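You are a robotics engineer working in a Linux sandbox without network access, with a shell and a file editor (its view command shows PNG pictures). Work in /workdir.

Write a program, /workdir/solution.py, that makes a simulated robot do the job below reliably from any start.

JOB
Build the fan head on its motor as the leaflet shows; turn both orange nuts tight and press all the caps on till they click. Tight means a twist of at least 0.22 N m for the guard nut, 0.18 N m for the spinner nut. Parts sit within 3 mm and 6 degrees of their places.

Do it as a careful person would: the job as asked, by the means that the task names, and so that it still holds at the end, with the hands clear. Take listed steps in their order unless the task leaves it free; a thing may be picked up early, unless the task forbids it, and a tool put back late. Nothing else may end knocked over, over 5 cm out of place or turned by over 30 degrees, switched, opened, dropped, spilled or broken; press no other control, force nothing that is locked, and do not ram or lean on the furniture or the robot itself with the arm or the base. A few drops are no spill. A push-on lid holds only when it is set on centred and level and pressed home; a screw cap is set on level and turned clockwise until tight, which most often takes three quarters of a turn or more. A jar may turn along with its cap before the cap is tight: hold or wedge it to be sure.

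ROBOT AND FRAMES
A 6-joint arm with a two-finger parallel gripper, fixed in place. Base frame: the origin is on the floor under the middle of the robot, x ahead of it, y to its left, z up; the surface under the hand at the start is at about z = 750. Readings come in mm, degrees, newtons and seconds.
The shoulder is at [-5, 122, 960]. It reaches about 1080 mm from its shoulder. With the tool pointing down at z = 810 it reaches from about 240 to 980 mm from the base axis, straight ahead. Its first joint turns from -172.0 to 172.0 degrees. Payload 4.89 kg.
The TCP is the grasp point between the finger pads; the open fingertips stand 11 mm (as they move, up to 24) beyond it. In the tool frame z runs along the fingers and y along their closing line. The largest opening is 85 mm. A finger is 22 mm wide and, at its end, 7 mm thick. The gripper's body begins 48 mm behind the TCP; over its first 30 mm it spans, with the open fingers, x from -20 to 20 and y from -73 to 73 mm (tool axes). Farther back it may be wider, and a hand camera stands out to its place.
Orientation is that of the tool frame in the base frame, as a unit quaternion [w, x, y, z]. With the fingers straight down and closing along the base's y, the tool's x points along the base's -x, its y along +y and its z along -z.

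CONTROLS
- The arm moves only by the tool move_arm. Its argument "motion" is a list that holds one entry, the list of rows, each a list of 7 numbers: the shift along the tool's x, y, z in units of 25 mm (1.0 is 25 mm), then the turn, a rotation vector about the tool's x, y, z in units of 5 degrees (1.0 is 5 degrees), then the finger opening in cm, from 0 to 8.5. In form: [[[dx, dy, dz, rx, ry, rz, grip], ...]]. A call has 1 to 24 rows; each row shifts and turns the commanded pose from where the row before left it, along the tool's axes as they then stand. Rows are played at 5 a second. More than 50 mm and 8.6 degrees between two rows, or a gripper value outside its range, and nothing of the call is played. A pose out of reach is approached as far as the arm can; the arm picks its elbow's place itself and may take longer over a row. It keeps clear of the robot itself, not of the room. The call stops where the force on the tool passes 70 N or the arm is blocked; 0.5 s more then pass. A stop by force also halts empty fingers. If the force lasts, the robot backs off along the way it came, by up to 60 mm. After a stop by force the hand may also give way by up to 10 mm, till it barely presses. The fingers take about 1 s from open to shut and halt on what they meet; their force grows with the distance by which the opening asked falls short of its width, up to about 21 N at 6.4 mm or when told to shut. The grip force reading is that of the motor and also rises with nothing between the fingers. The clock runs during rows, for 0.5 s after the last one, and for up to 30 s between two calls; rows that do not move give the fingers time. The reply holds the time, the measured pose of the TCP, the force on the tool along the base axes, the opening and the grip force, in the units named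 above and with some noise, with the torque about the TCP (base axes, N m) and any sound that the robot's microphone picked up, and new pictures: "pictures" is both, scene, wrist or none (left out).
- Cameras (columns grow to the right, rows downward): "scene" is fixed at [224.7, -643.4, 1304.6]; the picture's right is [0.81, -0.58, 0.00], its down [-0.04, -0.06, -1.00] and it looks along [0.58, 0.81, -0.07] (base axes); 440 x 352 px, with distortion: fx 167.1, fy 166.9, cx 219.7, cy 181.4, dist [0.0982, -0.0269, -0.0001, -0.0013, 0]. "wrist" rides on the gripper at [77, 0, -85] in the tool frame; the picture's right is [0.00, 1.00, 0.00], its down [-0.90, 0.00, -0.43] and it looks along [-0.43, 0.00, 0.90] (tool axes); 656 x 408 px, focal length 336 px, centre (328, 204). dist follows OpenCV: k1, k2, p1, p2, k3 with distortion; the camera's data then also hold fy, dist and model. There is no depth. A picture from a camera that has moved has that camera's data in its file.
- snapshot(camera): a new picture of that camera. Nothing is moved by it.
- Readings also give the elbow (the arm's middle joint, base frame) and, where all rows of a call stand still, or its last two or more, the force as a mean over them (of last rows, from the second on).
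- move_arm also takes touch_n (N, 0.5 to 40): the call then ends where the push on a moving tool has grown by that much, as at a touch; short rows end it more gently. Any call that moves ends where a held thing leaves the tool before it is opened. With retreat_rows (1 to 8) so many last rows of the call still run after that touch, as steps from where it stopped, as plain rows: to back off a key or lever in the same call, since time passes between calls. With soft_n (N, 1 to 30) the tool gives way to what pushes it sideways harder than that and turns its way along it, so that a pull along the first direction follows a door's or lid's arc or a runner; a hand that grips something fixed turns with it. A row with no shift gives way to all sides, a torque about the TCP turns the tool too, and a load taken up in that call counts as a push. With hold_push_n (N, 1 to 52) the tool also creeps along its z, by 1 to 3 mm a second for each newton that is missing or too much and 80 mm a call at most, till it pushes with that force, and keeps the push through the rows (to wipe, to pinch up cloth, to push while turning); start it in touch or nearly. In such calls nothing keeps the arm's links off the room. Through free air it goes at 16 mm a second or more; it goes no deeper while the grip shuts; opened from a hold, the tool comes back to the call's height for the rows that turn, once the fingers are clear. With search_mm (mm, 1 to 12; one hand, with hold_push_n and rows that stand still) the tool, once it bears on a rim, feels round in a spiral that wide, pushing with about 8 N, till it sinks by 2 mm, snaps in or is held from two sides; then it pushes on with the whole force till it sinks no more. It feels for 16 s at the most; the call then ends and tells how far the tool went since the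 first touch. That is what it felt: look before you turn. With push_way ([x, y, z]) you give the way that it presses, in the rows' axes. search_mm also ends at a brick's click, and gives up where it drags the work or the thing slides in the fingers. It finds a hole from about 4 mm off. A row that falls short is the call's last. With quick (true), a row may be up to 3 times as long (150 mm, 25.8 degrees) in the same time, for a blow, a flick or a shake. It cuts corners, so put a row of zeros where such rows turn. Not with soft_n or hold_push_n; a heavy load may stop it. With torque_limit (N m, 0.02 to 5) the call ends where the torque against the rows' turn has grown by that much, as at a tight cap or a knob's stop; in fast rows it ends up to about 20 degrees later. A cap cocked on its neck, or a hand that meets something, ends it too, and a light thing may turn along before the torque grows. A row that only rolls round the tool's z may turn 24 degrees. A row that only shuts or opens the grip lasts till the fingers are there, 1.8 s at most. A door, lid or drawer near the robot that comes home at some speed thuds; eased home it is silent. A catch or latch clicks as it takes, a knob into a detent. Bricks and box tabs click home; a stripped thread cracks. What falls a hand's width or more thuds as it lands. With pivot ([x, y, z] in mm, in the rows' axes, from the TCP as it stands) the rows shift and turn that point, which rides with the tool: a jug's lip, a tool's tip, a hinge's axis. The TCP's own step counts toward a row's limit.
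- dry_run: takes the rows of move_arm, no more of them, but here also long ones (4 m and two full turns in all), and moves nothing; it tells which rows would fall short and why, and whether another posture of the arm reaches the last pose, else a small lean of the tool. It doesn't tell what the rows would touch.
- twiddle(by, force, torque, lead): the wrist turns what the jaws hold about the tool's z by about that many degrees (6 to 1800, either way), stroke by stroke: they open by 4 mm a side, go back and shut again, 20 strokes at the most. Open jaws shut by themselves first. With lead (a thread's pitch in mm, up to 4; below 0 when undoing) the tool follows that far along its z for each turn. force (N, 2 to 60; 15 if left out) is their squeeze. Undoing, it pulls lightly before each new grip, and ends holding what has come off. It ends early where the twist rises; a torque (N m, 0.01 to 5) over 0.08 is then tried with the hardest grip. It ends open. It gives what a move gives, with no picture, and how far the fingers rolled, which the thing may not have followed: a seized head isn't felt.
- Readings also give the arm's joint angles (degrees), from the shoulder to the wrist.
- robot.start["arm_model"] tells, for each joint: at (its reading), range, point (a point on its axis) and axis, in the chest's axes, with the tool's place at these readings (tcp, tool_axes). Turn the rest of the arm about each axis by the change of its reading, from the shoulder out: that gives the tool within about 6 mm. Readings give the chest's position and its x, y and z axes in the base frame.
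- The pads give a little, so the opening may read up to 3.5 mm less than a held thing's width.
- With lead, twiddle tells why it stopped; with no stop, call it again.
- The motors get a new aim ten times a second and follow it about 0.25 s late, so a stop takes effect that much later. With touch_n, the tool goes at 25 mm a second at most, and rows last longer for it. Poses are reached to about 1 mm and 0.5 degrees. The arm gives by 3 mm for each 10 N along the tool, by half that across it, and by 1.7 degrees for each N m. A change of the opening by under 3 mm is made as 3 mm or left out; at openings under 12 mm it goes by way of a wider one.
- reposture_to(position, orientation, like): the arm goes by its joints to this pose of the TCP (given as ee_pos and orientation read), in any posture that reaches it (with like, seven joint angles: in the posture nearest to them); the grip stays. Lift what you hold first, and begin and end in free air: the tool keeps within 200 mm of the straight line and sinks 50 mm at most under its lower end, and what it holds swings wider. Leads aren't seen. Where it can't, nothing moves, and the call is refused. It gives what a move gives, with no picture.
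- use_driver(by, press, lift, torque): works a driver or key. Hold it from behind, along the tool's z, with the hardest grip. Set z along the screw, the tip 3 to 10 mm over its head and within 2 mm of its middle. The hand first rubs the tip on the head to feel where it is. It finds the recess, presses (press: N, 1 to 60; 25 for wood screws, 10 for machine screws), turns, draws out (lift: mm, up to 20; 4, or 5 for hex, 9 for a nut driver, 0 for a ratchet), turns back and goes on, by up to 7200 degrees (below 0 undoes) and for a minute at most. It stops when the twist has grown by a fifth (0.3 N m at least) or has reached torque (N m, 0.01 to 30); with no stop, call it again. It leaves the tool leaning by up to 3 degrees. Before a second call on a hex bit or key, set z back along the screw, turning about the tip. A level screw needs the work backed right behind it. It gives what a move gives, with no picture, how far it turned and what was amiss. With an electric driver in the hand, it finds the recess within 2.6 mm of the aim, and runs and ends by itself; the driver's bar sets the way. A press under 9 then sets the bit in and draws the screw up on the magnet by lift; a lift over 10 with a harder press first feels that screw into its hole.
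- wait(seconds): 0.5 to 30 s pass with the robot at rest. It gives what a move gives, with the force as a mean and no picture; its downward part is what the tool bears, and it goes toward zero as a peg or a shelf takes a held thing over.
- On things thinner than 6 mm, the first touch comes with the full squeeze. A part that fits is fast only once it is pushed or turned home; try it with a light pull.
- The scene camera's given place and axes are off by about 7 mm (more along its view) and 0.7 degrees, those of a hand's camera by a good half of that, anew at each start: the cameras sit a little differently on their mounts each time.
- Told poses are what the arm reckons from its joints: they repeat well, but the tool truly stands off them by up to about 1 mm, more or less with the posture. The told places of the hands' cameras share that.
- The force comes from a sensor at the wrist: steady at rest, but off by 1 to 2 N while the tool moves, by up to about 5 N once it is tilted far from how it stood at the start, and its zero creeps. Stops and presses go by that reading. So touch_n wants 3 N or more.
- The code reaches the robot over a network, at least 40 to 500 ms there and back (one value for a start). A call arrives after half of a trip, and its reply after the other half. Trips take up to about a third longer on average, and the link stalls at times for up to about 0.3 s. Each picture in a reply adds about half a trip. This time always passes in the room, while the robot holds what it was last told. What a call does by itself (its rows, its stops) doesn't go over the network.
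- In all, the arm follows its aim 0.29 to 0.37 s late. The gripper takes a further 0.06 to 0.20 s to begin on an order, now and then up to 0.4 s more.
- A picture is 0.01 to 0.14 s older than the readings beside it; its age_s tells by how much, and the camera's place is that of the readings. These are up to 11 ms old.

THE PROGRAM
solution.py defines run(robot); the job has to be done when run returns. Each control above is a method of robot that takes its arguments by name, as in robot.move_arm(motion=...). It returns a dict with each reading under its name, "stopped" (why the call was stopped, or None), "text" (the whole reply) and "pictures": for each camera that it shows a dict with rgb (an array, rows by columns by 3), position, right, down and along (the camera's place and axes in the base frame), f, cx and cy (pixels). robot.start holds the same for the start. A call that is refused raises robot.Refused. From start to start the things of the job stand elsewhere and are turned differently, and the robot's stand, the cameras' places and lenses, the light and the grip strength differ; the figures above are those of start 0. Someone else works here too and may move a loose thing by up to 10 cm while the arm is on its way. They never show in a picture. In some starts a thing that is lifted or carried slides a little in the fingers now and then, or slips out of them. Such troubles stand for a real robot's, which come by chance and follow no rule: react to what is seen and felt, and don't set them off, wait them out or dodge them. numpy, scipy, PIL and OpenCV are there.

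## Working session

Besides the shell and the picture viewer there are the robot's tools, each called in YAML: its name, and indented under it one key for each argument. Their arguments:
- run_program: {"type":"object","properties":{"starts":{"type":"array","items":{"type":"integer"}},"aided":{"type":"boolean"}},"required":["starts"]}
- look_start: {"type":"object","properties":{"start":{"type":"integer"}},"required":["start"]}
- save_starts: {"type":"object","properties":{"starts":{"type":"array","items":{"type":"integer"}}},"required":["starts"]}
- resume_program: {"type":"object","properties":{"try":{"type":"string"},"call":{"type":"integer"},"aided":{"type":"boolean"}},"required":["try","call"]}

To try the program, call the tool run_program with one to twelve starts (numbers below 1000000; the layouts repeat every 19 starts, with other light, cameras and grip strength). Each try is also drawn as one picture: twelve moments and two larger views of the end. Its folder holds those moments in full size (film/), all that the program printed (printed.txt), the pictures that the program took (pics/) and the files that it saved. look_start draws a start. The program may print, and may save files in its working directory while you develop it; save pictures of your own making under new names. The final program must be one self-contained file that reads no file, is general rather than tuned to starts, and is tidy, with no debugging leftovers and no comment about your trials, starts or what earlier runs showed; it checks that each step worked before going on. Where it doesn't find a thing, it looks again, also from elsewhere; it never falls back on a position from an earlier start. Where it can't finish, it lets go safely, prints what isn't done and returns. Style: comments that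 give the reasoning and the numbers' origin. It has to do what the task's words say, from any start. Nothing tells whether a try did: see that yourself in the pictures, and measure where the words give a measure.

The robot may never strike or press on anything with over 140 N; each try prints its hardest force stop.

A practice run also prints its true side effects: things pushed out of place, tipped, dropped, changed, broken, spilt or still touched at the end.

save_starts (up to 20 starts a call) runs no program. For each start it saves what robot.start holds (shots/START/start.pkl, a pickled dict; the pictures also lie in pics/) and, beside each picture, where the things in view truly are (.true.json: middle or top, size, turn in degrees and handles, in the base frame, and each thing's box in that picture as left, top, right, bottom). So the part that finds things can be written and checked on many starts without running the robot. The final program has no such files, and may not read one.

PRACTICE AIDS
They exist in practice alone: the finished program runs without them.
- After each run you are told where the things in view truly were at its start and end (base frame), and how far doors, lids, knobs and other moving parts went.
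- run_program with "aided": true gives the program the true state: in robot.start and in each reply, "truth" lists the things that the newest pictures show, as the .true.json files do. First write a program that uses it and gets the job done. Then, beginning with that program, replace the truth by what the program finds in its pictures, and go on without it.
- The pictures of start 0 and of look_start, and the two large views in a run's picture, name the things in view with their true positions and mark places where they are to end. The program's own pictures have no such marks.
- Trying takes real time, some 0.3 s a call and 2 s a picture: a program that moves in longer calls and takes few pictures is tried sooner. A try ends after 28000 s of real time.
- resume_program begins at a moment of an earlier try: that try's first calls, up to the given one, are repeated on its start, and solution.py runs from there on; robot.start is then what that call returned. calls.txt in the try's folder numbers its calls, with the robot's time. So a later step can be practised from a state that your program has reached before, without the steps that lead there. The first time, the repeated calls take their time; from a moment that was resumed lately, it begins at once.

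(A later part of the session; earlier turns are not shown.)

run_program:
  starts: [200,201,202,203,204,205,206,207,208,209]

```text
start 200: the program ran to its end; ended at 1096 s after 364 calls; force stops 0; side effects: none; picture: runs/026_start200/film.png
truly, at the start (base frame, mm): rear guard middle [444.0, 751.0, 784.0], turned -15.0 degrees; vane hub middle [827.0, 474.0, 766.0], turned -45.0 degrees; fan vane middle [454.0, 518.0, 775.0], turned 45.0 degrees; fan vane middle [504.0, 468.0, 775.0], turned 45.0 degrees; fan vane middle [553.0, 419.0, 775.0], turned 45.0 degrees; fan vane middle [603.0, 369.0, 775.0], turned 45.0 degrees; fan vane middle [652.0, 320.0, 775.0], turned 45.0 degrees; clamp disc middle [771.0, 417.0, 769.0], turned -45.0 degrees; front guard middle [885.0, 310.0, 786.0], turned -15.0 degrees; guard nut middle [548.0, 633.0, 765.0], turned -45.0 degrees; spinner nut middle [692.0, 414.0, 769.0], turned -142.0 degrees; rim cap middle [701.0, 270.0, 765.0], turned -45.0 degrees; rim cap middle [687.0, 230.0, 765.0], turned 88.0 degrees; rim cap middle [765.0, 206.0, 765.0], turned -45.0 degrees; hub cap middle [810.0, 159.0, 769.0], turned -45.0 degrees
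truly, at the end (base frame, mm): rear guard middle [668.0, 534.0, 874.0], turned -45.0 degrees; guard washer middle [668.0, 534.0, 852.0], turned -60.0 degrees; vane hub middle [668.0, 534.0, 884.0], turned -49.0 degrees; fan vane middle [640.0, 492.0, 887.0], turned -125.0 degrees; fan vane middle [714.0, 555.0, 887.0], turned 26.0 degrees; fan vane middle [662.0, 584.0, 887.0], turned 97.0 degrees; fan vane middle [702.0, 497.0, 887.0], turned -46.0 degrees; fan vane middle [619.0, 544.0, 887.0], turned 170.0 degrees; clamp disc middle [669.0, 534.0, 894.0], turned -36.0 degrees; front guard middle [668.0, 534.0, 916.0], turned 15.0 degrees; guard nut middle [668.0, 534.0, 861.0], turned -61.0 degrees; rim cap middle [697.0, 641.0, 898.0], turned 14.0 degrees; rim cap middle [560.0, 505.0, 898.0], turned 173.0 degrees; rim cap middle [746.0, 455.0, 899.0], turned -2.0 degrees; rim cap middle [589.0, 612.0, 898.0], turned -115.0 degrees; rim cap middle [775.0, 562.0, 899.0], turned -64.0 degrees
The fan head is built, both nuts are tight, and 7 of 7 caps were heard to click.

start 201: the program ran to its end; ended at 1175 s after 386 calls; force stops 0; side effects: none; picture: runs/026_start201/film.png
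truly, at the start (base frame, mm): rear guard middle [409.0, 645.0, 784.0], turned -15.0 degrees; guard washer middle [573.0, 587.0, 768.0], turned -45.0 degrees; drive collar middle [463.0, 477.0, 769.0], turned -45.0 degrees; vane hub middle [792.0, 368.0, 766.0], turned -45.0 degrees; fan vane middle [419.0, 412.0, 775.0], turned 45.0 degrees; fan vane middle [468.0, 362.0, 775.0], turned 45.0 degrees; fan vane middle [518.0, 313.0, 775.0], turned 45.0 degrees; fan vane middle [567.0, 263.0, 775.0], turned 45.0 degrees; fan vane middle [617.0, 214.0, 775.0], turned 45.0 degrees; clamp disc middle [735.0, 311.0, 769.0], turned -45.0 degrees; front guard middle [850.0, 204.0, 786.0], turned -15.0 degrees; guard nut middle [531.0, 472.0, 765.0], turned 46.0 degrees; spinner nut middle [651.0, 303.0, 769.0], turned 109.0 degrees; rim cap middle [369.0, 461.0, 765.0], turned -45.0 degrees; rim cap middle [213.0, 534.0, 757.0], turned 136.0 degrees; rim cap middle [297.0, 488.0, 765.0], turned 66.0 degrees
truly, at the end (base frame, mm): rear guard middle [633.0, 428.0, 874.0], turned -45.0 degrees; guard washer middle [633.0, 429.0, 852.0], turned -61.0 degrees; vane hub middle [633.0, 428.0, 884.0], turned -59.0 degrees; fan vane middle [637.0, 478.0, 887.0], turned 87.0 degrees; fan vane middle [682.0, 440.0, 887.0], turned 15.0 degrees; fan vane middle [657.0, 383.0, 887.0], turned -63.0 degrees; fan vane middle [587.0, 446.0, 887.0], turned 159.0 degrees; fan vane middle [601.0, 389.0, 887.0], turned -129.0 degrees; clamp disc middle [633.0, 427.0, 894.0], turned -37.0 degrees; front guard middle [632.0, 428.0, 916.0], turned 15.0 degrees; guard nut middle [633.0, 428.0, 861.0], turned 47.0 degrees; rim cap middle [711.0, 349.0, 898.0], turned -62.0 degrees; rim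 cap middle [662.0, 535.0, 898.0], turned -45.0 degrees; rim cap middle [555.0, 507.0, 898.0], turned 136.0 degrees; rim cap middle [740.0, 456.0, 898.0], turned -31.0 degrees; rim cap middle [603.0, 321.0, 898.0], turned -83.0 degrees
The fan head is built, both nuts are tight, and 7 of 7 caps were heard to click.

start 202: the program ran to its end; ended at 1060 s after 370 calls; force stops 0; side effects: none; picture: runs/026_start202/film.png
truly, at the start (base frame, mm): rear guard middle [409.0, 645.0, 784.0], turned -15.0 degrees; guard washer middle [573.0, 587.0, 768.0], turned -45.0 degrees; drive collar middle [463.0, 477.0, 769.0], turned -45.0 degrees; vane hub middle [792.0, 368.0, 766.0], turned -45.0 degrees; fan vane middle [419.0, 412.0, 775.0], turned 45.0 degrees; fan vane middle [468.0, 362.0, 775.0], turned 45.0 degrees; fan vane middle [518.0, 313.0, 775.0], turned 45.0 degrees; fan vane middle [567.0, 263.0, 775.0], turned 45.0 degrees; fan vane middle [617.0, 214.0, 775.0], turned 45.0 degrees; clamp disc middle [735.0, 311.0, 769.0], turned -45.0 degrees; front guard middle [850.0, 204.0, 786.0], turned -15.0 degrees; guard nut middle [506.0, 448.0, 765.0], turned -130.0 degrees; spinner nut middle [684.0, 260.0, 769.0], turned -45.0 degrees; rim cap middle [230.0, 569.0, 765.0], turned 110.0 degrees; rim cap middle [240.0, 500.0, 757.0], turned 125.0 degrees; rim cap middle [305.0, 525.0, 765.0], turned -45.0 degrees
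truly, at the end (base frame, mm): rear guard middle [634.0, 428.0, 874.0], turned -45.0 degrees; vane hub middle [633.0, 429.0, 884.0], turned -43.0 degrees; fan vane middle [584.0, 437.0, 887.0], turned 169.0 degrees; fan vane middle [622.0, 478.0, 887.0], turned 104.0 degrees; fan vane middle [678.0, 451.0, 887.0], turned 25.0 degrees; fan vane middle [671.0, 396.0, 887.0], turned -40.0 degrees; fan vane middle [611.0, 384.0, 887.0], turned -117.0 degrees; clamp disc middle [633.0, 428.0, 894.0], turned -36.0 degrees; front guard middle [634.0, 428.0, 916.0], turned 15.0 degrees; guard nut middle [633.0, 428.0, 861.0], turned -131.0 degrees; spinner nut middle [633.0, 428.0, 908.0], turned -50.0 degrees; rim cap middle [712.0, 349.0, 898.0], turned 179.0 degrees; rim cap middle [556.0, 507.0, 898.0], turned 110.0 degrees; rim cap middle [605.0, 321.0, 898.0], turned 73.0 degrees; rim cap middle [741.0, 457.0, 898.0], turned -29.0 degrees; rim cap middle [663.0, 535.0, 898.0], turned -59.0 degrees
The fan head is built, both nuts are tight, and 7 of 7 caps were heard to click.

start 203: the program ran to its end; ended at 1193 s after 401 calls; force stops 0; side effects: none; picture: runs/026_start203/film.png
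truly, at the start (base frame, mm): rear guard middle [409.0, 645.0, 784.0], turned -15.0 degrees; guard washer middle [573.0, 587.0, 768.0], turned -45.0 degrees; drive collar middle [463.0, 477.0, 769.0], turned -45.0 degrees; vane hub middle [792.0, 368.0, 766.0], turned -45.0 degrees; fan vane middle [419.0, 412.0, 775.0], turned 45.0 degrees; fan vane middle [468.0, 362.0, 775.0], turned 45.0 degrees; fan vane middle [518.0, 313.0, 775.0], turned 45.0 degrees; fan vane middle [567.0, 263.0, 775.0], turned 45.0 degrees; fan vane middle [617.0, 214.0, 775.0], turned 45.0 degrees; clamp disc middle [735.0, 311.0, 769.0], turned -45.0 degrees; front guard middle [850.0, 204.0, 786.0], turned -15.0 degrees; guard nut middle [513.0, 527.0, 765.0], turned -45.0 degrees; spinner nut middle [692.0, 356.0, 769.0], turned -168.0 degrees; rim cap middle [649.0, 76.0, 757.0], turned 134.0 degrees; rim cap middle [415.0, 324.0, 757.0], turned -41.0 degrees; rim cap middle [601.0, 138.0, 757.0], turned 59.0 degrees
truly, at the end (base frame, mm): rear guard middle [633.0, 427.0, 874.0], turned -46.0 degrees; guard washer middle [633.0, 428.0, 852.0], turned -31.0 degrees; vane hub middle [633.0, 428.0, 884.0], turned -49.0 degrees; fan vane middle [626.0, 478.0, 887.0], turned 98.0 degrees; fan vane middle [667.0, 391.0, 887.0], turned -46.0 degrees; fan vane middle [607.0, 385.0, 887.0], turned -122.0 degrees; fan vane middle [584.0, 439.0, 887.0], turned 168.0 degrees; fan vane middle [680.0, 446.0, 887.0], turned 20.0 degrees; clamp disc middle [633.0, 428.0, 894.0], turned -36.0 degrees; front guard middle [632.0, 427.0, 916.0], turned 14.0 degrees; guard nut middle [633.0, 428.0, 861.0], turned -62.0 degrees; rim cap middle [710.0, 347.0, 898.0], turned 10.0 degrees; rim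 cap middle [602.0, 321.0, 898.0], turned 85.0 degrees; rim cap middle [741.0, 453.0, 898.0], turned 66.0 degrees; rim cap middle [664.0, 534.0, 898.0], turned -4.0 degrees; rim cap middle [557.0, 508.0, 898.0], turned 127.0 degrees
The fan head is built, both nuts are tight, and 7 of 7 caps were heard to click.

start 204: the program ran to its end; ended at 1104 s after 382 calls; force stops 0; side effects: none; picture: runs/026_start204/film.png
truly, at the start (base frame, mm): rear guard middle [515.0, 680.0, 784.0], turned -15.0 degrees; guard washer middle [679.0, 622.0, 768.0], turned -45.0 degrees; drive collar middle [569.0, 513.0, 769.0], turned -45.0 degrees; vane hub middle [898.0, 403.0, 766.0], turned -45.0 degrees; fan vane middle [525.0, 447.0, 775.0], turned 45.0 degrees; fan vane middle [574.0, 398.0, 775.0], turned 45.0 degrees; fan vane middle [624.0, 348.0, 775.0], turned 45.0 degrees; fan vane middle [673.0, 299.0, 775.0], turned 45.0 degrees; fan vane middle [723.0, 249.0, 775.0], turned 45.0 degrees; clamp disc middle [841.0, 346.0, 769.0], turned -45.0 degrees; front guard middle [956.0, 239.0, 786.0], turned -15.0 degrees; guard nut middle [619.0, 562.0, 765.0], turned -45.0 degrees; spinner nut middle [756.0, 322.0, 769.0], turned 110.0 degrees; rim cap middle [475.0, 496.0, 765.0], turned -45.0 degrees; rim cap middle [397.0, 531.0, 765.0], turned 148.0 degrees; rim cap middle [344.0, 575.0, 765.0], turned 179.0 degrees
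truly, at the end (base frame, mm): rear guard middle [739.0, 463.0, 874.0], turned -46.0 degrees; guard washer middle [739.0, 464.0, 852.0], turned -60.0 degrees; vane hub middle [740.0, 464.0, 884.0], turned -50.0 degrees; fan vane middle [714.0, 420.0, 887.0], turned -120.0 degrees; fan vane middle [691.0, 474.0, 887.0], turned 169.0 degrees; fan vane middle [786.0, 484.0, 887.0], turned 25.0 degrees; fan vane middle [735.0, 514.0, 887.0], turned 96.0 degrees; fan vane middle [773.0, 426.0, 887.0], turned -47.0 degrees; clamp disc middle [739.0, 463.0, 894.0], turned -36.0 degrees; front guard middle [739.0, 463.0, 916.0], turned 14.0 degrees; guard nut middle [739.0, 463.0, 861.0], turned -58.0 degrees; rim cap middle [768.0, 570.0, 898.0], turned 14.0 degrees; rim cap middle [816.0, 384.0, 898.0], turned -17.0 degrees; rim cap middle [709.0, 356.0, 898.0], turned -53.0 degrees; rim cap middle [661.0, 542.0, 898.0], turned -138.0 degrees; rim cap middle [846.0, 490.0, 898.0], turned -44.0 degrees
The fan head is built, both nuts are tight, and 7 of 7 caps were heard to click.

start 205: the program ran to its end; ended at 1139 s after 400 calls; force stops 0; side effects: none; picture: runs/026_start205/film.png
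truly, at the start (base frame, mm): rear guard middle [373.0, 610.0, 784.0], turned -15.0 degrees; guard washer middle [537.0, 552.0, 768.0], turned -45.0 degrees; drive collar middle [428.0, 442.0, 769.0], turned -45.0 degrees; vane hub middle [757.0, 332.0, 766.0], turned -45.0 degrees; fan vane middle [383.0, 376.0, 775.0], turned 45.0 degrees; fan vane middle [433.0, 327.0, 775.0], turned 45.0 degrees; fan vane middle [482.0, 277.0, 775.0], turned 45.0 degrees; fan vane middle [532.0, 228.0, 775.0], turned 45.0 degrees; fan vane middle [581.0, 178.0, 775.0], turned 45.0 degrees; clamp disc middle [700.0, 276.0, 769.0], turned -45.0 degrees; front guard middle [815.0, 168.0, 786.0], turned -15.0 degrees; guard nut middle [477.0, 491.0, 765.0], turned -45.0 degrees; spinner nut middle [648.0, 224.0, 769.0], turned -45.0 degrees; rim cap middle [631.0, 129.0, 765.0], turned -45.0 degrees; rim cap middle [294.0, 440.0, 765.0], turned 179.0 degrees; rim cap middle [296.0, 372.0, 757.0], turned -149.0 degrees
truly, at the end (base frame, mm): rear guard middle [597.0, 393.0, 874.0], turned -45.0 degrees; guard washer middle [597.0, 393.0, 852.0], turned -30.0 degrees; vane hub middle [597.0, 393.0, 884.0], turned -41.0 degrees; fan vane middle [636.0, 362.0, 887.0], turned -38.0 degrees; fan vane middle [641.0, 417.0, 887.0], turned 28.0 degrees; fan vane middle [578.0, 347.0, 887.0], turned -112.0 degrees; fan vane middle [588.0, 443.0, 887.0], turned 99.0 degrees; fan vane middle [547.0, 396.0, 887.0], turned 178.0 degrees; clamp disc middle [597.0, 393.0, 894.0], turned -35.0 degrees; front guard middle [596.0, 393.0, 916.0], turned 15.0 degrees; guard nut middle [597.0, 393.0, 861.0], turned -122.0 degrees; rim cap middle [676.0, 315.0, 898.0], turned 45.0 degrees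; rim cap middle [625.0, 500.0, 898.0], turned -151.0 degrees; rim cap middle [518.0, 471.0, 898.0], turned -89.0 degrees; rim cap middle [704.0, 422.0, 898.0], turned -57.0 degrees; rim cap middle [569.0, 286.0, 898.0], turned 142.0 degrees
The fan head is built, both nuts are tight, and 7 of 7 caps were heard to click.

start 206: the program ran to its end; ended at 1152 s after 363 calls; force stops 0; side effects: none; picture: runs/026_start206/film.png
truly, at the start (base frame, mm): rear guard middle [545.0, 666.0, 785.0], turned 44.0 degrees; guard washer middle [679.0, 552.0, 768.0], turned -45.0 degrees; drive collar middle [569.0, 442.0, 769.0], turned -45.0 degrees; vane hub middle [898.0, 332.0, 766.0], turned -45.0 degrees; fan vane middle [525.0, 376.0, 775.0], turned 45.0 degrees; fan vane middle [574.0, 327.0, 775.0], turned 45.0 degrees; fan vane middle [624.0, 277.0, 775.0], turned 45.0 degrees; fan vane middle [673.0, 228.0, 775.0], turned 45.0 degrees; fan vane middle [722.0, 179.0, 773.0], turned 44.0 degrees; clamp disc middle [841.0, 276.0, 769.0], turned -45.0 degrees; front guard middle [956.0, 168.0, 786.0], turned -15.0 degrees; guard nut middle [619.0, 491.0, 765.0], turned -45.0 degrees; spinner nut middle [750.0, 255.0, 769.0], turned -88.0 degrees; rim cap middle [750.0, 59.0, 757.0], turned 86.0 degrees; rim cap middle [605.0, 203.0, 757.0], turned 43.0 degrees; rim cap middle [484.0, 324.0, 757.0], turned -42.0 degrees
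truly, at the end (base frame, mm): rear guard middle [739.0, 392.0, 874.0], turned 15.0 degrees; guard washer middle [739.0, 393.0, 852.0], turned -61.0 degrees; vane hub middle [739.0, 393.0, 884.0], turned -55.0 degrees; fan vane middle [770.0, 353.0, 887.0], turned -52.0 degrees; fan vane middle [707.0, 354.0, 887.0], turned -131.0 degrees; fan vane middle [787.0, 409.0, 887.0], turned 20.0 degrees; fan vane middle [739.0, 443.0, 887.0], turned 91.0 degrees; fan vane middle [691.0, 408.0, 887.0], turned 164.0 degrees; clamp disc middle [739.0, 392.0, 894.0], turned -36.0 degrees; front guard middle [739.0, 393.0, 916.0], turned 15.0 degrees; guard nut middle [739.0, 393.0, 861.0], turned -61.0 degrees; rim cap middle [818.0, 314.0, 898.0], turned 175.0 degrees; rim cap middle [769.0, 500.0, 898.0], turned -41.0 degrees; rim cap middle [661.0, 471.0, 898.0], turned -48.0 degrees; rim cap middle [710.0, 285.0, 898.0], turned -12.0 degrees; rim cap middle [847.0, 421.0, 898.0], turned -30.0 degrees
The fan head is built, both nuts are tight, and 7 of 7 caps were heard to click.

start 207: the program ran to its end; ended at 995 s after 351 calls; force stops 0; side effects: none; picture: runs/026_start207/film.png
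truly, at the start (base frame, mm): rear guard middle [479.0, 716.0, 784.0], turned -15.0 degrees; guard washer middle [643.0, 658.0, 768.0], turned -45.0 degrees; drive collar middle [534.0, 548.0, 769.0], turned -45.0 degrees; vane hub middle [863.0, 438.0, 766.0], turned -45.0 degrees; fan vane middle [490.0, 482.0, 775.0], turned 45.0 degrees; fan vane middle [539.0, 433.0, 775.0], turned 45.0 degrees; fan vane middle [589.0, 383.0, 775.0], turned 45.0 degrees; fan vane middle [638.0, 334.0, 775.0], turned 45.0 degrees; fan vane middle [687.0, 284.0, 775.0], turned 45.0 degrees; clamp disc middle [806.0, 382.0, 769.0], turned -45.0 degrees; front guard middle [921.0, 274.0, 786.0], turned -15.0 degrees; guard nut middle [583.0, 597.0, 765.0], turned -45.0 degrees; spinner nut middle [712.0, 371.0, 769.0], turned -137.0 degrees; rim cap middle [736.0, 190.0, 765.0], turned -166.0 degrees; rim cap middle [293.0, 584.0, 757.0], turned 179.0 degrees; rim cap middle [711.0, 169.0, 757.0], turned -20.0 degrees
truly, at the end (base frame, mm): rear guard middle [704.0, 498.0, 874.0], turned -45.0 degrees; guard washer middle [704.0, 498.0, 852.0], turned -61.0 degrees; vane hub middle [704.0, 499.0, 884.0], turned -51.0 degrees; fan vane middle [655.0, 511.0, 887.0], turned 167.0 degrees; fan vane middle [676.0, 457.0, 887.0], turned -123.0 degrees; fan vane middle [736.0, 461.0, 887.0], turned -49.0 degrees; fan vane middle [699.0, 549.0, 887.0], turned 96.0 degrees; fan vane middle [751.0, 515.0, 887.0], turned 17.0 degrees; clamp disc middle [704.0, 499.0, 894.0], turned -51.0 degrees; front guard middle [703.0, 497.0, 916.0], turned 15.0 degrees; guard nut middle [704.0, 499.0, 861.0], turned -58.0 degrees; rim cap middle [626.0, 577.0, 898.0], turned -76.0 degrees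; rim cap middle [674.0, 391.0, 899.0], turned -149.0 degrees; rim cap middle [781.0, 419.0, 898.0], turned 72.0 degrees; rim cap middle [811.0, 526.0, 898.0], turned -30.0 degrees; rim cap middle [733.0, 605.0, 898.0], turned -152.0 degrees
The fan head is built, both nuts are tight, and 7 of 7 caps were heard to click.

start 208: the program ran to its end; ended at 928 s after 298 calls; force stops 0; side effects: none; picture: runs/026_start208/film.png
truly, at the start (base frame, mm): rear guard middle [585.0, 680.0, 784.0], turned -15.0 degrees; vane hub middle [969.0, 403.0, 766.0], turned -45.0 degrees; fan vane middle [596.0, 447.0, 775.0], turned 45.0 degrees; fan vane middle [645.0, 398.0, 775.0], turned 45.0 degrees; fan vane middle [695.0, 348.0, 775.0], turned 45.0 degrees; fan vane middle [744.0, 299.0, 775.0], turned 45.0 degrees; fan vane middle [794.0, 249.0, 775.0], turned 45.0 degrees; clamp disc middle [912.0, 346.0, 769.0], turned -45.0 degrees; front guard middle [1027.0, 239.0, 786.0], turned -15.0 degrees; guard nut middle [689.0, 562.0, 765.0], turned -45.0 degrees; spinner nut middle [861.0, 295.0, 769.0], turned -45.0 degrees; rim cap middle [823.0, 135.0, 757.0], turned 116.0 degrees; rim cap middle [890.0, 115.0, 765.0], turned -45.0 degrees; rim cap middle [907.0, 136.0, 765.0], turned -45.0 degrees; hub cap middle [951.0, 88.0, 769.0], turned -45.0 degrees
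truly, at the end (base frame, mm): rear guard middle [810.0, 463.0, 874.0], turned -45.0 degrees; clamp disc middle [912.0, 346.0, 769.0], turned -45.0 degrees; front guard middle [1027.0, 239.0, 786.0], turned -15.0 degrees; spinner nut middle [860.0, 295.0, 769.0], turned -45.0 degrees; rim cap middle [890.0, 115.0, 765.0], turned -45.0 degrees; hub cap middle [951.0, 88.0, 769.0], turned -45.0 degrees; blue work shorts middle [1376.0, 166.0, 779.0], its own corners (two of the hem, then the upper outer ends) [[1383.0, 110.0, 751.0], [1444.0, 185.0, 751.0], [1452.0, 185.0, 785.0], [1438.0, 105.0, 751.0]], the middle of its top edge [1430.0, 237.0, 805.0], 24% lying open
Stopped: no vane could be found and picked up. Not done: vane, clamp disc, spinner nut, front guard, rim cap, hub cap.

start 209: the program ran to its end; ended at 1629 s after 552 calls; force stops 0; side effects: none; picture: runs/026_start209/film.png
truly, at the start (base frame, mm): rear guard middle [444.0, 610.0, 784.0], turned -15.0 degrees; guard washer middle [608.0, 552.0, 768.0], turned -45.0 degrees; drive collar middle [499.0, 442.0, 769.0], turned -45.0 degrees; vane hub middle [827.0, 332.0, 766.0], turned -45.0 degrees; fan vane middle [454.0, 376.0, 775.0], turned 45.0 degrees; fan vane middle [504.0, 327.0, 775.0], turned 45.0 degrees; fan vane middle [553.0, 277.0, 775.0], turned 45.0 degrees; fan vane middle [603.0, 228.0, 775.0], turned 45.0 degrees; fan vane middle [652.0, 178.0, 775.0], turned 45.0 degrees; clamp disc middle [771.0, 276.0, 769.0], turned -45.0 degrees; front guard middle [885.0, 168.0, 786.0], turned -15.0 degrees; guard nut middle [548.0, 491.0, 765.0], turned -45.0 degrees; spinner nut middle [719.0, 224.0, 769.0], turned -45.0 degrees; rim cap middle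 [363.0, 431.0, 765.0], turned -96.0 degrees; rim cap middle [261.0, 479.0, 757.0], turned -28.0 degrees; rim cap middle [324.0, 413.0, 757.0], turned 141.0 degrees
truly, at the end (base frame, mm): rear guard middle [668.0, 393.0, 874.0], turned -45.0 degrees; guard washer middle [668.0, 392.0, 852.0], turned -61.0 degrees; vane hub middle [669.0, 393.0, 884.0], turned -48.0 degrees; fan vane middle [645.0, 348.0, 887.0], turned -117.0 degrees; fan vane middle [620.0, 404.0, 887.0], turned 166.0 degrees; fan vane middle [704.0, 356.0, 887.0], turned -45.0 degrees; fan vane middle [714.0, 415.0, 887.0], turned 27.0 degrees; fan vane middle [662.0, 442.0, 887.0], turned 99.0 degrees; clamp disc middle [668.0, 393.0, 894.0], turned -37.0 degrees; front guard middle [668.0, 393.0, 916.0], turned 15.0 degrees; guard nut middle [668.0, 392.0, 861.0], turned -124.0 degrees; spinner nut middle [668.0, 392.0, 908.0], turned -52.0 degrees; rim cap middle [460.0, 578.0, 765.0], turned 52.0 degrees; rim cap middle [590.0, 472.0, 898.0], turned 63.0 degrees; hub cap middle [810.0, 18.0, 769.0], turned -45.0 degrees; motor housing middle [668.0, 392.0, 833.0], turned -45.0 degrees
Stopped: no rim cap could be found and picked up. Not done: rim cap, hub cap.
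```

View /workdir/runs/026_start208/film.png

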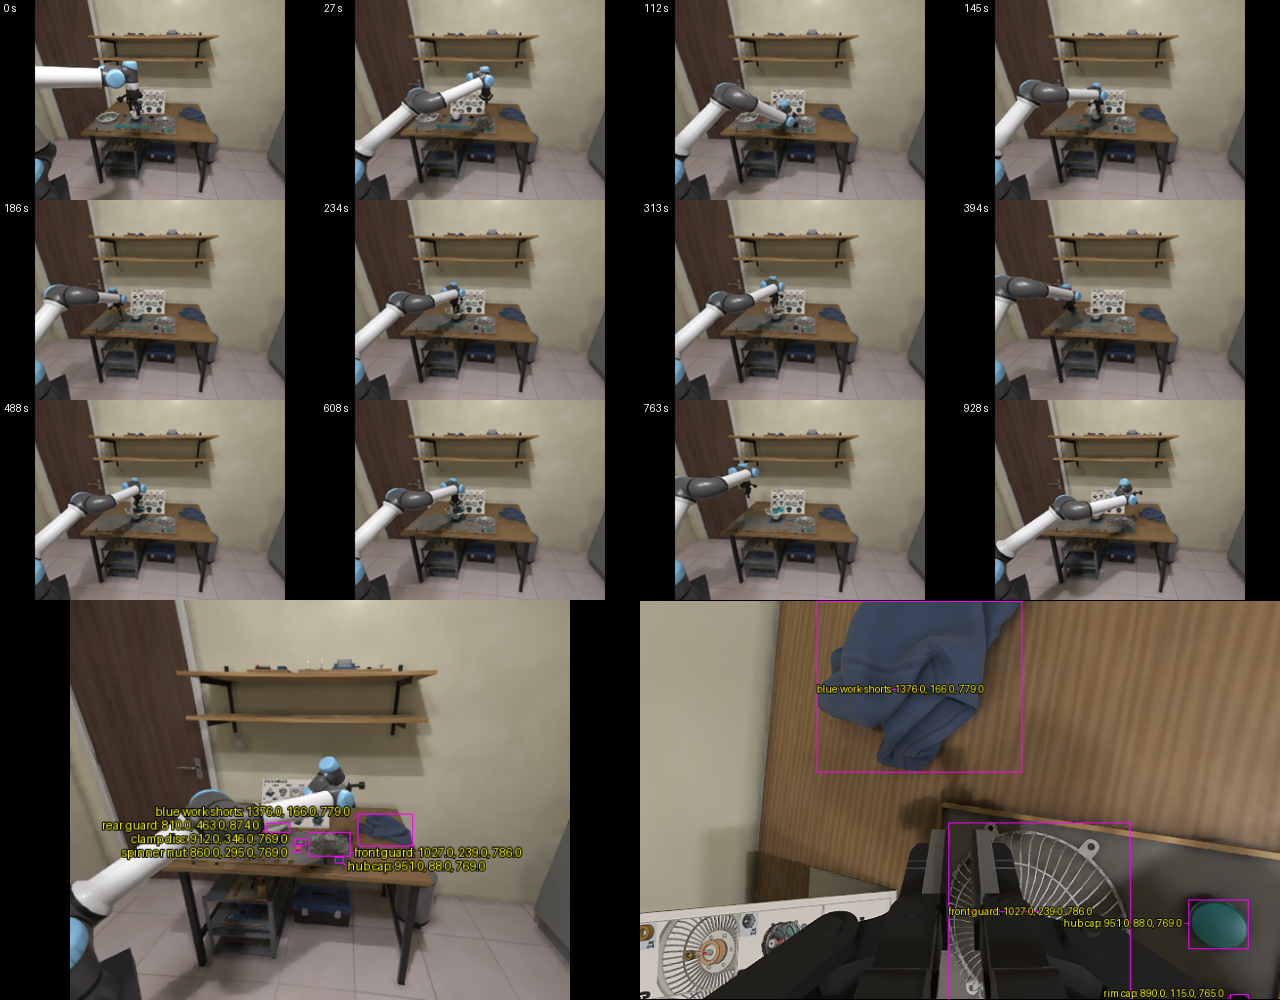

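View /workdir/runs/026_start209/film.png

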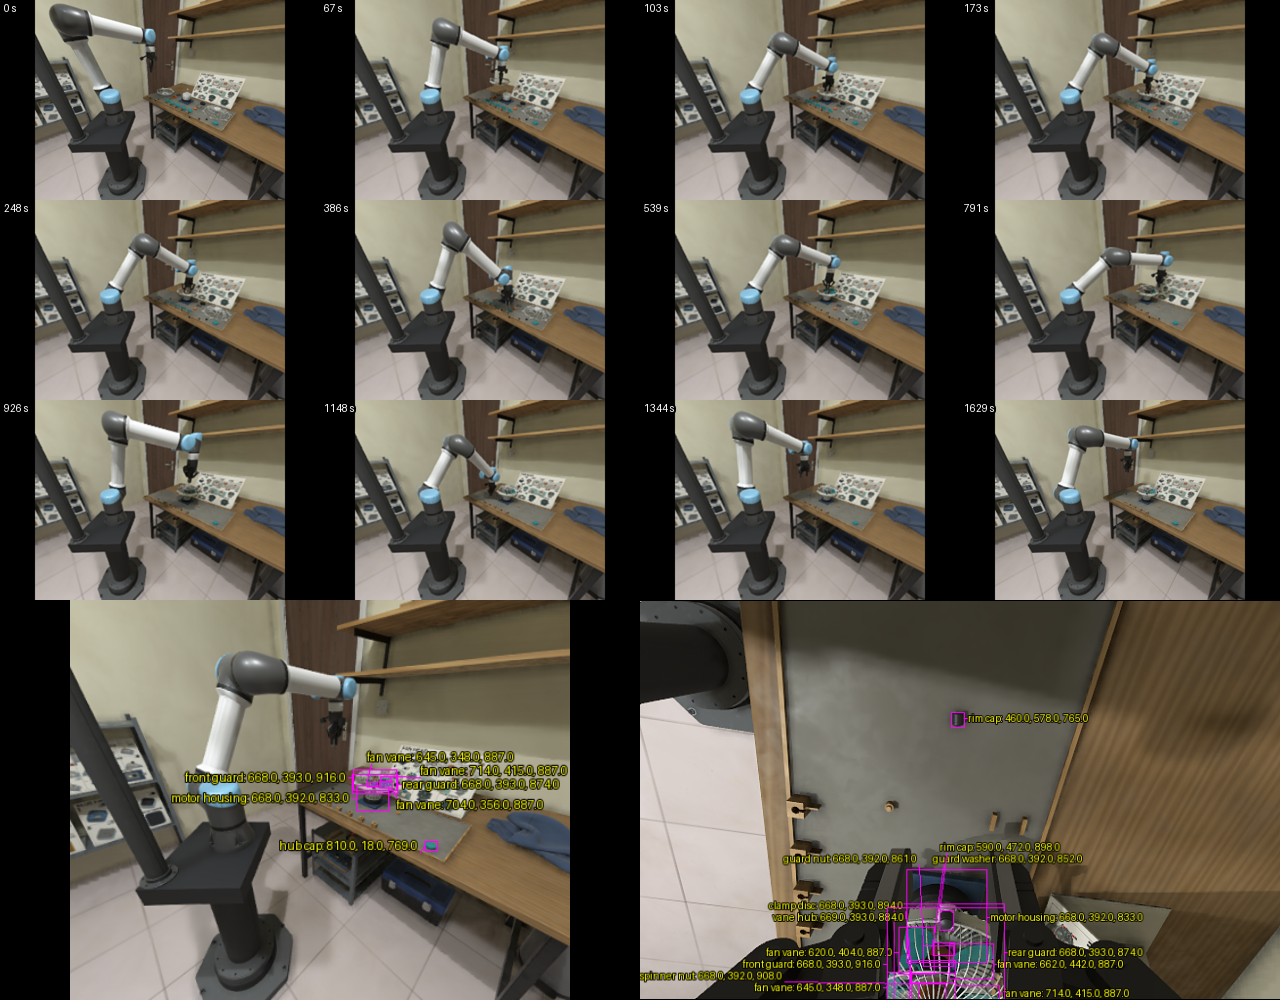

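```bash
cd /workdir && sed -n 420,800p solution.py
```

```text
    def score(self, offsets):
        index = np.clip(np.rint(2 * (offsets - self.steps[0])).astype(int), 0, len(self.steps) - 1)
        return self.strength[np.arange(len(self.points)), index].sum(axis=-1)

    def nearest(self, spread):
        """For each point the offset and the strength of the best edge close by."""
        before, here, after = self.contrast[:, :-2], self.contrast[:, 1:-1], self.contrast[:, 2:]
        peaks = self.strength[:, 1:-1] * ((here >= before) & (here > after))
        best = np.arange(len(here)), (peaks * np.exp(-0.5 * (self.steps[1:-1] / spread) ** 2)).argmax(axis=1)
        fraction = (after - before)[best] / np.maximum(2 * (2 * here - before - after)[best], 1e-6)
        return self.steps[1:-1][best[1]] + np.clip(fraction, -0.5, 0.5) / 2, peaks[best]


def adjust(shape, views, seen, leeway):
    """Finds the values, each within about its leeway of zero, at which the shape fits the pictures best.

    seen(values, view) is the shape's pose in the camera's frame. Also gives the share of the outline
    that then lies on an edge.
    """
    leeway = np.array(leeway, float)
    basis = np.diag(leeway)[leeway > 0]
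    x, quality = np.zeros(len(basis)), 0.0
    # Wide rounds try many values at once and keep the best; the narrow ones are least squares.
    for width, spread in ((1, 0), (0.5, 0), (0.2, 0), (0, 2), (0, 1.5), (0, 1), (0, 1)):
        trials = SAMPLES[:, :len(x)] * width
        scores, normal, pull, count, quality = 0.0, 4 * np.eye(len(x)), -4 * x, 0, 0.0
        for view in views:
            pose = seen(x @ basis, view)
            edges = Edges(shape, view, pose, 4 + 30 * width)
            slopes = np.array([edges.offsets(seen(x @ basis + 0.01 * step, view)) * 100 for step in basis])
            count += len(edges.points)
            if width:
                scores = scores + edges.score(trials @ slopes)
            else:
                miss, strength = edges.nearest(spread)
                weight = strength ** 2 / (1 + (2 * miss / spread) ** 2)
                normal, pull = normal + slopes * weight @ slopes.T, pull + slopes * weight @ miss
                quality += (strength * np.exp(-0.5 * (miss / 0.9) ** 2)).sum()
        if count < 8:
            return x @ basis, 0.0
        if width:
            x = x + trials[np.argmax(scores / count - 0.02 * ((x + trials) ** 2).sum(axis=1))]
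        else:
            x, quality = x + np.linalg.solve(normal, pull), quality / count
    return x @ basis, quality


def fit(shape, views, guess, leeway):
    """The pose near a guess that fits the pictures, and its quality; leeway is in the guess's own axes."""
    step, quality = adjust(shape, views, lambda step, view: view.camera.inverse() @ guess.nudged(step), leeway)
    return guess.nudged(step), quality


def likeness(shape, views, pose, shifts, margin=2.5, most=48):
    """For each shift of a pose, how well the colours a margin inside and outside the outline suit it."""
    total, count = np.zeros(len(shifts)), np.zeros(len(shifts))
    for view in views:
        seen = view.camera.inverse() @ pose
        if seen.p[2] < 40 or np.any(np.abs(view.pixels(seen.p) - view.centre) > view.centre + 60):
            continue
        traced = trace(shape, view, seen)
        points, normals, tints = (column[::1 + len(column) // most] for column in traced)
        pixels = view.pixels(seen(points) + (shifts @ view.camera.R)[:, None])
        out = normals * max(2.0, margin * view.focal / seen.p[2])
        shown = view.shows(pixels + out) & view.shows(pixels - out)
        suits = stands_out(view.colours(pixels - out), view.colours(pixels + out), tints)
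        total += (np.clip(suits, -0.5, 1) * shown).mean(axis=1)
        count += shown.mean(axis=1)
    return total / np.maximum(count + 0.1, min(0.6 * len(views), 1.1))


# ---------------------------------------------------------------------------------- the things

def ring(radius, z, at=np.zeros(3), sides=36):
    return at + radius * heading(np.arange(sides) * 360 / sides) + z * UP


def lathe(*profile, at=np.zeros(3), sides=36):
    return np.vstack([ring(radius, z, at, sides) for radius, z in profile])


def box(xs, ys, zs, yaw=0.0):
    return np.array([(x, y, z) for x in xs for y in ys for z in zs]) @ turn(yaw * UP).T


def bore(tint, radius, low, high, at=np.zeros(3)):
    return Outline(tint, ring(radius, low, at), ring(radius, high, at), hole=True)


def blade():
    """A vane's blade: half its width along its length, pitched by 22 degrees with a slight twist."""
    x = np.array([19.1, 22.3, 26.4, 31.2, 36.5, 42.1, 47.8, 53.3, 58.4, 62.9, 66.6, 69.3, 71.0, 71.6])
    half = np.array([4.2, 9.4, 15.4, 21.6, 26.0, 28.0, 28.1, 27.1, 24.7, 21.3, 17.0, 12.0, 7.0, 1.8])
    across = half[:, None] * heading(22.2 - 0.19 * (x - 45))[:, [2, 0, 1]]
    return np.vstack([x[:, None] * EX + side * across + z * UP for side in (-1, 1) for z in (-5.1, -3.9)])


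def spokes(angles, distance, top, radius):
    return [(*(distance * heading(a))[:2], top, radius) for a in angles]


def sockets(tint):
    return [Outline(tint, ring(5, 16, SOCKET_CIRCLE * heading(a)), box((18, 25.8), (-1.95, 1.95), [16], a), spacing=3)
            for a in FIVE]


@dataclass(eq=False)
class Kind:
    """A kind of part. Its frame has z up from the middle of its underside."""
    name: str
    radius: float
    height: float
    shape: list
    width: float = 0.0    # between the pads
    tips: float = 0.0     # the fingertips reach down to this height on it
    seat: float = 0.0     # its height over the tray once it is put on
    plunge: float = 0.0   # how far it slides down to its seat after it meets its shaft, pins or socket
    period: float = 0.0   # it looks the same after this turn; 0 where its turn does not matter
    twist: float = 0.0    # N m at which a nut counts as tight
    count: int = 1
    afar: list = None     # the shape to scan for from high up, where it is not the whole one
    bulk: list = None     # upright cylinders and hoops (see prism) that cover it, where one cylinder will not do


SIX, FIVE = np.arange(0, 360, 60), np.arange(0, 360, 72)
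PIN_CIRCLE, SOCKET_CIRCLE = 111.3, 16.5

# Sizes are fitted to the parts' edges in close pictures from several sides; the seats add up from them.
MOTOR = Kind("motor", 60, 150, [
    Outline(LIGHT, lathe((43, 88), (42.4, 89.4), (41, 90)), behind=[lathe((43, 76), (43, 50))]),
    Outline(ANY, lathe((15.9, 90), (15.9, 107))),
    Outline(ANY, lathe((3.9, 112), (3.9, 148.1))),
    Outline(BLUE, np.vstack([box((-59.7, 59.7), (-59.7, 59.7), (2, 12.3)), box((-58.2, 58.2), (-58.2, 58.2), [13.8])]),
            behind=[lathe((46, 90), (56, 30), (56, 10))], spacing=6)],
    period=90, bulk=[(0, 0, 30, 56), (0, 0, 90, 46), (0, 0, 108, 16), (0, 0, 150, 4), *spokes((0, 180), 34, 99, 4)])
REAR_GUARD = Kind("rear guard", 119, 52, [
    Outline(LIGHT, lathe((101.5, 25), (101.5, 38.7), sides=72),
            *[box((100, 118.8), (-8, 8), (36.2, 38.7), a) for a in SIX]),
    Outline(LIGHT, ring(97.8, 25, sides=72), ring(97.8, 38.7, sides=72), hole=True),
    Outline(LIGHT, lathe((42.8, 0.3), (42.8, 3.3))), bore(LIGHT, 16.8, 0.3, 3.3),
    *[bore(LIGHT, 3.9, 0.3, 3.3, 34 * heading(a)) for a in SIX]],
    width=21.5, tips=28, seat=90, plunge=18, period=60,
    bulk=[(0, 0, 3, 102), (0, 0, 7, 10, 91), (0, 0, 13, 5, 96), (0, 0, 39, 2, 99.7), *spokes(SIX, PIN_CIRCLE, 48, 9)])
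FRONT_GUARD = Kind("front guard", 119, 51, [
    Outline(LIGHT, ring(101.5, 1.9, sides=72),
            *[np.vstack([lathe((7.4, 0), (7.4, 3), at=111 * heading(a), sides=16), box([100], (-7.4, 7.4), (0, 3), a)])
              for a in SIX]),
    Outline(LIGHT, lathe((25, 37.4), (25, 48.9), (22, 51))),
    *[bore(LIGHT, 3.9, 0, 3, PIN_CIRCLE * heading(a)) for a in SIX]],
    width=50, tips=41, seat=129.5, plunge=13, period=60,
    bulk=[(0, 0, 14, 102), (0, 0, 24, 98), (0, 0, 33, 89), (0, 0, 40, 74), (0, 0, 51, 25), (0, 0, 57, 6),
          *spokes(SIX, 111, 3, 8)])
WASHER = Kind("guard washer", 25, 3, [
    Outline(GREY + DARK / 3, lathe((24.9, -0.4), (24.9, 2.6))), bore(GREY + DARK / 3, 17.3, -0.4, 2.6)],
    width=49, tips=-1.5, seat=93, plunge=15)
GUARD_NUT = Kind("guard nut", 25, 14, [
    Outline(ORANGE, lathe((24.4, -0.3), (24.4, 13.7))), bore(ORANGE, 16.6, -0.3, 13.7)],
    width=49.5, tips=5, seat=103, plunge=5, twist=0.22)
COLLAR = Kind("drive collar", 9.5, 6, [
    Outline(GOLD, lathe((9, 0), (9.6, 0.6), (9.6, 5.4), (9, 6))), Outline(ANY, ring(4, 6))],
    width=19, tips=0.5, seat=112, plunge=38)
HUB = Kind("vane hub", 26, 16, [
    Outline(DARK, lathe((25.8, 0), (25.8, 16))), Outline(DARK, ring(4.2, 16)), *sockets(DARK)],
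    width=51.6, tips=4, seat=118, plunge=32, period=72)
HUB_WITH_VANES = HUB.shape[:1] + sockets(ANY)
DISC = Kind("clamp disc", 26, 5, [Outline(2 * LIGHT, lathe((25.9, 0.1), (25.9, 4.9))), Outline(DARK, ring(4.2, 4.5))],
            width=52, tips=-0.5, seat=134, plunge=16)
SPINNER = Kind("spinner nut", 15, 22, [
    Outline(ORANGE, lathe((14.8, 0.6), (14.8, 14.5), (12, 19.2), (8, 21.6), (3, 22.4)))],
    width=29.6, tips=3, seat=146, plunge=4, twist=0.18)
RIM_CAP = Kind("rim cap", 7, 14, [
    Outline(GREY, lathe((6.7, 0.1), (6.7, 11.7), (4, 13.6), (1, 14.1)), spacing=3),
    Outline(ANY, ring(6.7, 11.7), spacing=5)],
    width=13.6, tips=5, seat=134, plunge=8, count=6, afar=[Outline(DARK, lathe((6.7, 0), (6.7, 13)))])
HUB_CAP = Kind("hub cap", 19, 10.5, [Outline(TEAL, lathe((19.1, 0.1), (19.1, 6.2), (15.8, 10.5)))],
               width=38, tips=1, seat=182, plunge=5)
# A vane's frame is at the top of its peg instead, with x toward the blade.
VANE = Kind("vane", 4.5, 0, [
    Outline(TEAL, lathe((4.5, 0), (4.5, -11)), box((0, 24.2), (-1.55, 1.55), (0, -11)), blade(), spacing=3)],
    width=9, tips=-4.3, seat=134, plunge=11, period=360, count=5, afar=[Outline(TEAL, ring(25.5, 12))],
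    bulk=[(0, 0, 0, 4.5), (12, 0, 0, 3), (45, 0, -1, 28), (46, 9, 7, 19)])
BLADE_MIDDLE = np.array([46.0, 0.0, -4.5])
GUARDS, CAPS = (REAR_GUARD, FRONT_GUARD), (RIM_CAP, HUB_CAP)
# The parts in the leaflet's order, and again with those first that are easiest to tell.
ORDER = [REAR_GUARD, WASHER, GUARD_NUT, COLLAR, HUB, VANE, DISC, SPINNER, FRONT_GUARD, RIM_CAP, HUB_CAP]
PARTS = [REAR_GUARD, FRONT_GUARD, VANE, GUARD_NUT, SPINNER, HUB_CAP, HUB, WASHER, COLLAR, RIM_CAP, DISC]


@dataclass(eq=False)
class Thing:
    kind: Kind
    pose: Pose
    quality: float = 0.0

    @property
    def middle(self):
        return self.pose(BLADE_MIDDLE if self.kind is VANE else self.kind.height / 2 * UP)

    @property
    def corners(self):
        return self.pose(np.vstack([piece for outline in self.kind.shape for piece in outline.pieces]))

    @property
    def lying(self):
        return 60 < slope(self.pose.axis) < 135

    @property
    def upside_down(self):
        return slope(self.pose.axis) >= 135


# ---------------------------------------------------------------------------- room for the hand

# The tray in the motor's frame: x along its length, y away from the vanes' blocks, z from its floor.
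TRAY_LOW, TRAY_HIGH, TABLE = np.array([-430.0, -215.0]), np.array([430.0, 125.0]), -8.0
TRAY_MIDDLE = (TRAY_LOW + TRAY_HIGH) / 2
STANDS = [(-155, 70, 9.0), (-155, -85, 8.0), (155, -10, 9.0), (365, -164, 6.0)]
BLOCKS = [(x, -196, 21.0) for x in (-140, -70, 0, 70, 140)]


def on_ground(tray, places):
    """These places, let down onto the table, the tray or a stand."""
    local = tray.inverse()(places)
    local[..., 2] = np.where(((local[..., :2] > TRAY_LOW) & (local[..., :2] < TRAY_HIGH)).all(axis=-1), 0, TABLE)
    for stand in STANDS:
        local[..., 2] = np.where(apart(local, np.array(stand)) < 14, stand[2], local[..., 2])
    return tray(local)


def way_in(tray, place):
    """Stops that lead from a place to the middle lane of the tray, round the fan and not over it."""
    lane, fan, beside = -80, 110, 215   # the fan's radius, and that with room for the hand and its camera
    x, y, z = tray.inverse()(place)
    stops = [(np.copysign(beside, x), max(y, lane), z) if y < -fan or abs(x) > beside else (x, y, z)]
    if y < -fan and abs(x) < fan - 10:
        stops.insert(0, (np.copysign(fan, x), y, z))
    return tray(stops)


def prism(frame, x, y, top, radius=0.0, hoop=0.0, half=(0, 0)):
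    """An upright obstacle, as a row of numbers: a point, a hoop or a rectangle, widened by a radius."""
    return [*frame([x, y, top]), *heading(frame.yaw)[:2], *half, hoop, radius]


def woodwork(tray):
    """The tray's rim, the stands, the washer's two rails and the vanes' blocks with their fins."""
    (x, y), (long, wide) = TRAY_MIDDLE, TRAY_HIGH - TRAY_MIDDLE - 3
    rows = [prism(tray, x, y + side * wide, 4.5, 3, half=(long, 0)) for side in (-1, 1)]
    rows += [prism(tray, x + side * long, y, 4.5, 3, half=(0, wide)) for side in (-1, 1)]
    rows += [prism(tray, *stand, 5) for stand in STANDS] + [prism(tray, *STANDS[0], half=(12, 25))]
    for x, y, top in BLOCKS:
        rows += [prism(tray, x, y, top, half=(11, 11)), prism(tray, x, y + 17, top - 4, half=(1.5, 7))]
    return rows


def ground(tray):
    """The table and the tray's floor, drawn 3 mm low since the fingertips are meant to come close to them."""
    return [prism(tray, 0, 0, TABLE - 3, 2000), prism(tray, *TRAY_MIDDLE, -3, half=TRAY_HIGH - TRAY_MIDDLE)]


def leaflet(tray):
    """The leaflet leans back somewhere behind the tray, so that whole side is kept clear."""
    return [prism(tray, 100, 220 + 0.7 * top, top + 40, half=(330, 60)) for top in range(0, 240, 40)]


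def prisms(things):
    rows = []
    for thing in things:
        kind = thing.kind
        if kind.bulk:
            rows += [prism(thing.pose, *cylinder) for cylinder in kind.bulk]
        else:
            corners = thing.corners - thing.middle
            rows.append(prism(Pose(thing.middle), 0, 0, corners[:, 2].max(), norm(corners[:, :2]).max()))
    return rows


def joint(a, b):
    """The distance from a body that is bounded two ways, given the distance each way."""
    return np.where((a > 0) & (b > 0), np.hypot(a, b), np.maximum(a, b))


def sideways(points, obstacles):
    """Each point's distance from each obstacle as seen from above; below zero inside it."""
    x, y, _, cos, sin, long, wide, hoop, radius = np.transpose(obstacles)
    dx, dy = points[..., 0, None] - x, points[..., 1, None] - y
    core = joint(np.abs(dx * cos + dy * sin) - long, np.abs(dy * cos - dx * sin) - wide)
    return np.where(hoop > 0, np.abs(core - hoop), core) - radius


def gaps(points, obstacles):
    """Each point's distance from the nearest obstacle."""
    return joint(sideways(points, obstacles), points[..., 2, None] - np.transpose(obstacles)[2]).min(axis=-1)


def tops(points, obstacles, within=0.0):
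    """The height of the highest obstacle within so far of each point."""
    return np.where(sideways(points, obstacles) < within, np.transpose(obstacles)[2], 0).max(axis=-1)


@lru_cache
def hand_balls(opening):
    """The hand as balls (x, y, z, radius) in the tool frame.

    The tips are drawn 2 mm short: heights are known well, and the hand feels its way down.
    """
    y, z = opening / 2, fingertip(opening)
    finger = [(x, y + out, z - back, 0) for x in np.linspace(-HALF_FINGER, HALF_FINGER, 5)
              for out, back in ((0, 2), (7, 2), (0, 12), (12, 12), (0, 22), (15, 22))]
    finger += [(0, y + 9, z - 34, 14), (0, y + 14, z - 50, 19), (0, max(y + 11, 30), -62, 22)]
    body = [(0, 0, -70, 28), (0, 0, -125, 52), (0, 0, -180, 52), (0, 0, -242, 65), (82, 0, -98, 30)]
    body += [(*point, 12) for point in ring(40, -88, sides=20)]
    return np.array(body + [(x, side * b, c, radius) for x, b, c, radius in finger for side in (-1, 1)])


def out_of_sight(place, hand, obstacles):
    """Whether something stands between the camera and a place."""
    return gaps(np.linspace(place, hand([77, 0, -85]), 24)[7:], obstacles).min() < 6


def crowding(hand, opening, obstacles):
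    """A cost that grows as the hand comes within 6 mm of something.

    The hand comes and goes from straight above, so a pose that is free has a free way too.
    """
    balls = hand_balls(opening)
    gap = (gaps(np.vstack([hand(balls[:, :3]), wrist(hand)[1]]), obstacles) - np.append(balls[:, 3], 55)).min()
    return 0.3 * max(0.0, 6 - gap) ** 2 if gap > -4 else np.inf


def passing_height(a, b, balls, obstacles):
    """How high the TCP has to be from pose a to pose b, for balls that ride with the tool to clear all by 12 mm."""
    poses, room = [a] + between(a, b, 10, 7), balls[:, 3] + 12
    return max((tops(pose(balls[:, :3]), obstacles, room[:, None]) + room - balls[:, :3] @ pose.R[2]).max()
               for pose in poses)


# ------------------------------------------------------------------------------ finding things

HERE = np.zeros((1, 3))
SEEN = 0.3    # fits of a lower quality are chance
MOUTH = 0.55  # a cap's mouth has under half the brightness of its edge, its top two thirds or more


def grid(xs, ys):
    return np.stack(np.meshgrid(xs, ys, [0.0]), axis=-1)[:, :, 0]


def scan(kind, views, frame, low, high, settle):
    """Tries a shape all over a rectangle of a frame and gives the likely places, the best first."""
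    margin = {MOTOR: 5.0, VANE: 5.0, DISC: 1.5}.get(kind, 2.5)   # the disc shows by little more than its narrow shadow
    shape, step, tile = kind.afar or kind.shape, 1.2 * margin, 30
    places = settle(frame(grid(*(np.arange(a, b + step, step) for a, b in zip(low, high)))))
    scores = np.zeros(places.shape[:2], np.float32)
    for i in range(0, places.shape[0], tile):
        for j in range(0, places.shape[1], tile):
            block = places[i:i + tile, j:j + tile]
            middle = block.mean(axis=(0, 1))
            scores[i:i + tile, j:j + tile] = likeness(
                shape, views, Pose(middle, frame.R), block.reshape(-1, 3) - middle, margin).reshape(block.shape[:2])
    peaks = (scores >= cv2.dilate(scores, np.ones((7, 7), np.uint8))) & (scores > 0.15)
    return places[peaks][np.argsort(-scores[peaks])]


def facing(views, place, most=3):
    """The nearest views that show a place."""
    inside = [v for v in views if np.all(np.abs(v.project(place) - v.centre) < v.centre - 4)]
    shown = [v for v in inside if v.shows(v.project(place[None]))[0]]
    return sorted(shown or inside, key=lambda v: norm(v.camera.p - place))[:most]


def judge(kind, views, guess, leeway, shape=None):
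    """Fits a part. Its quality needs both sharp edges along the outline and the right colours across it."""
    shape = shape or kind.shape
    pose, sharp = fit(shape, views, guess, leeway)
    return Thing(kind, pose, np.sqrt(sharp * max(0.0, likeness(shape, views, pose, HERE, 1.0, 200)[0])))


def likeliest(things):
    return max(things, key=lambda thing: thing.quality, default=None)
```

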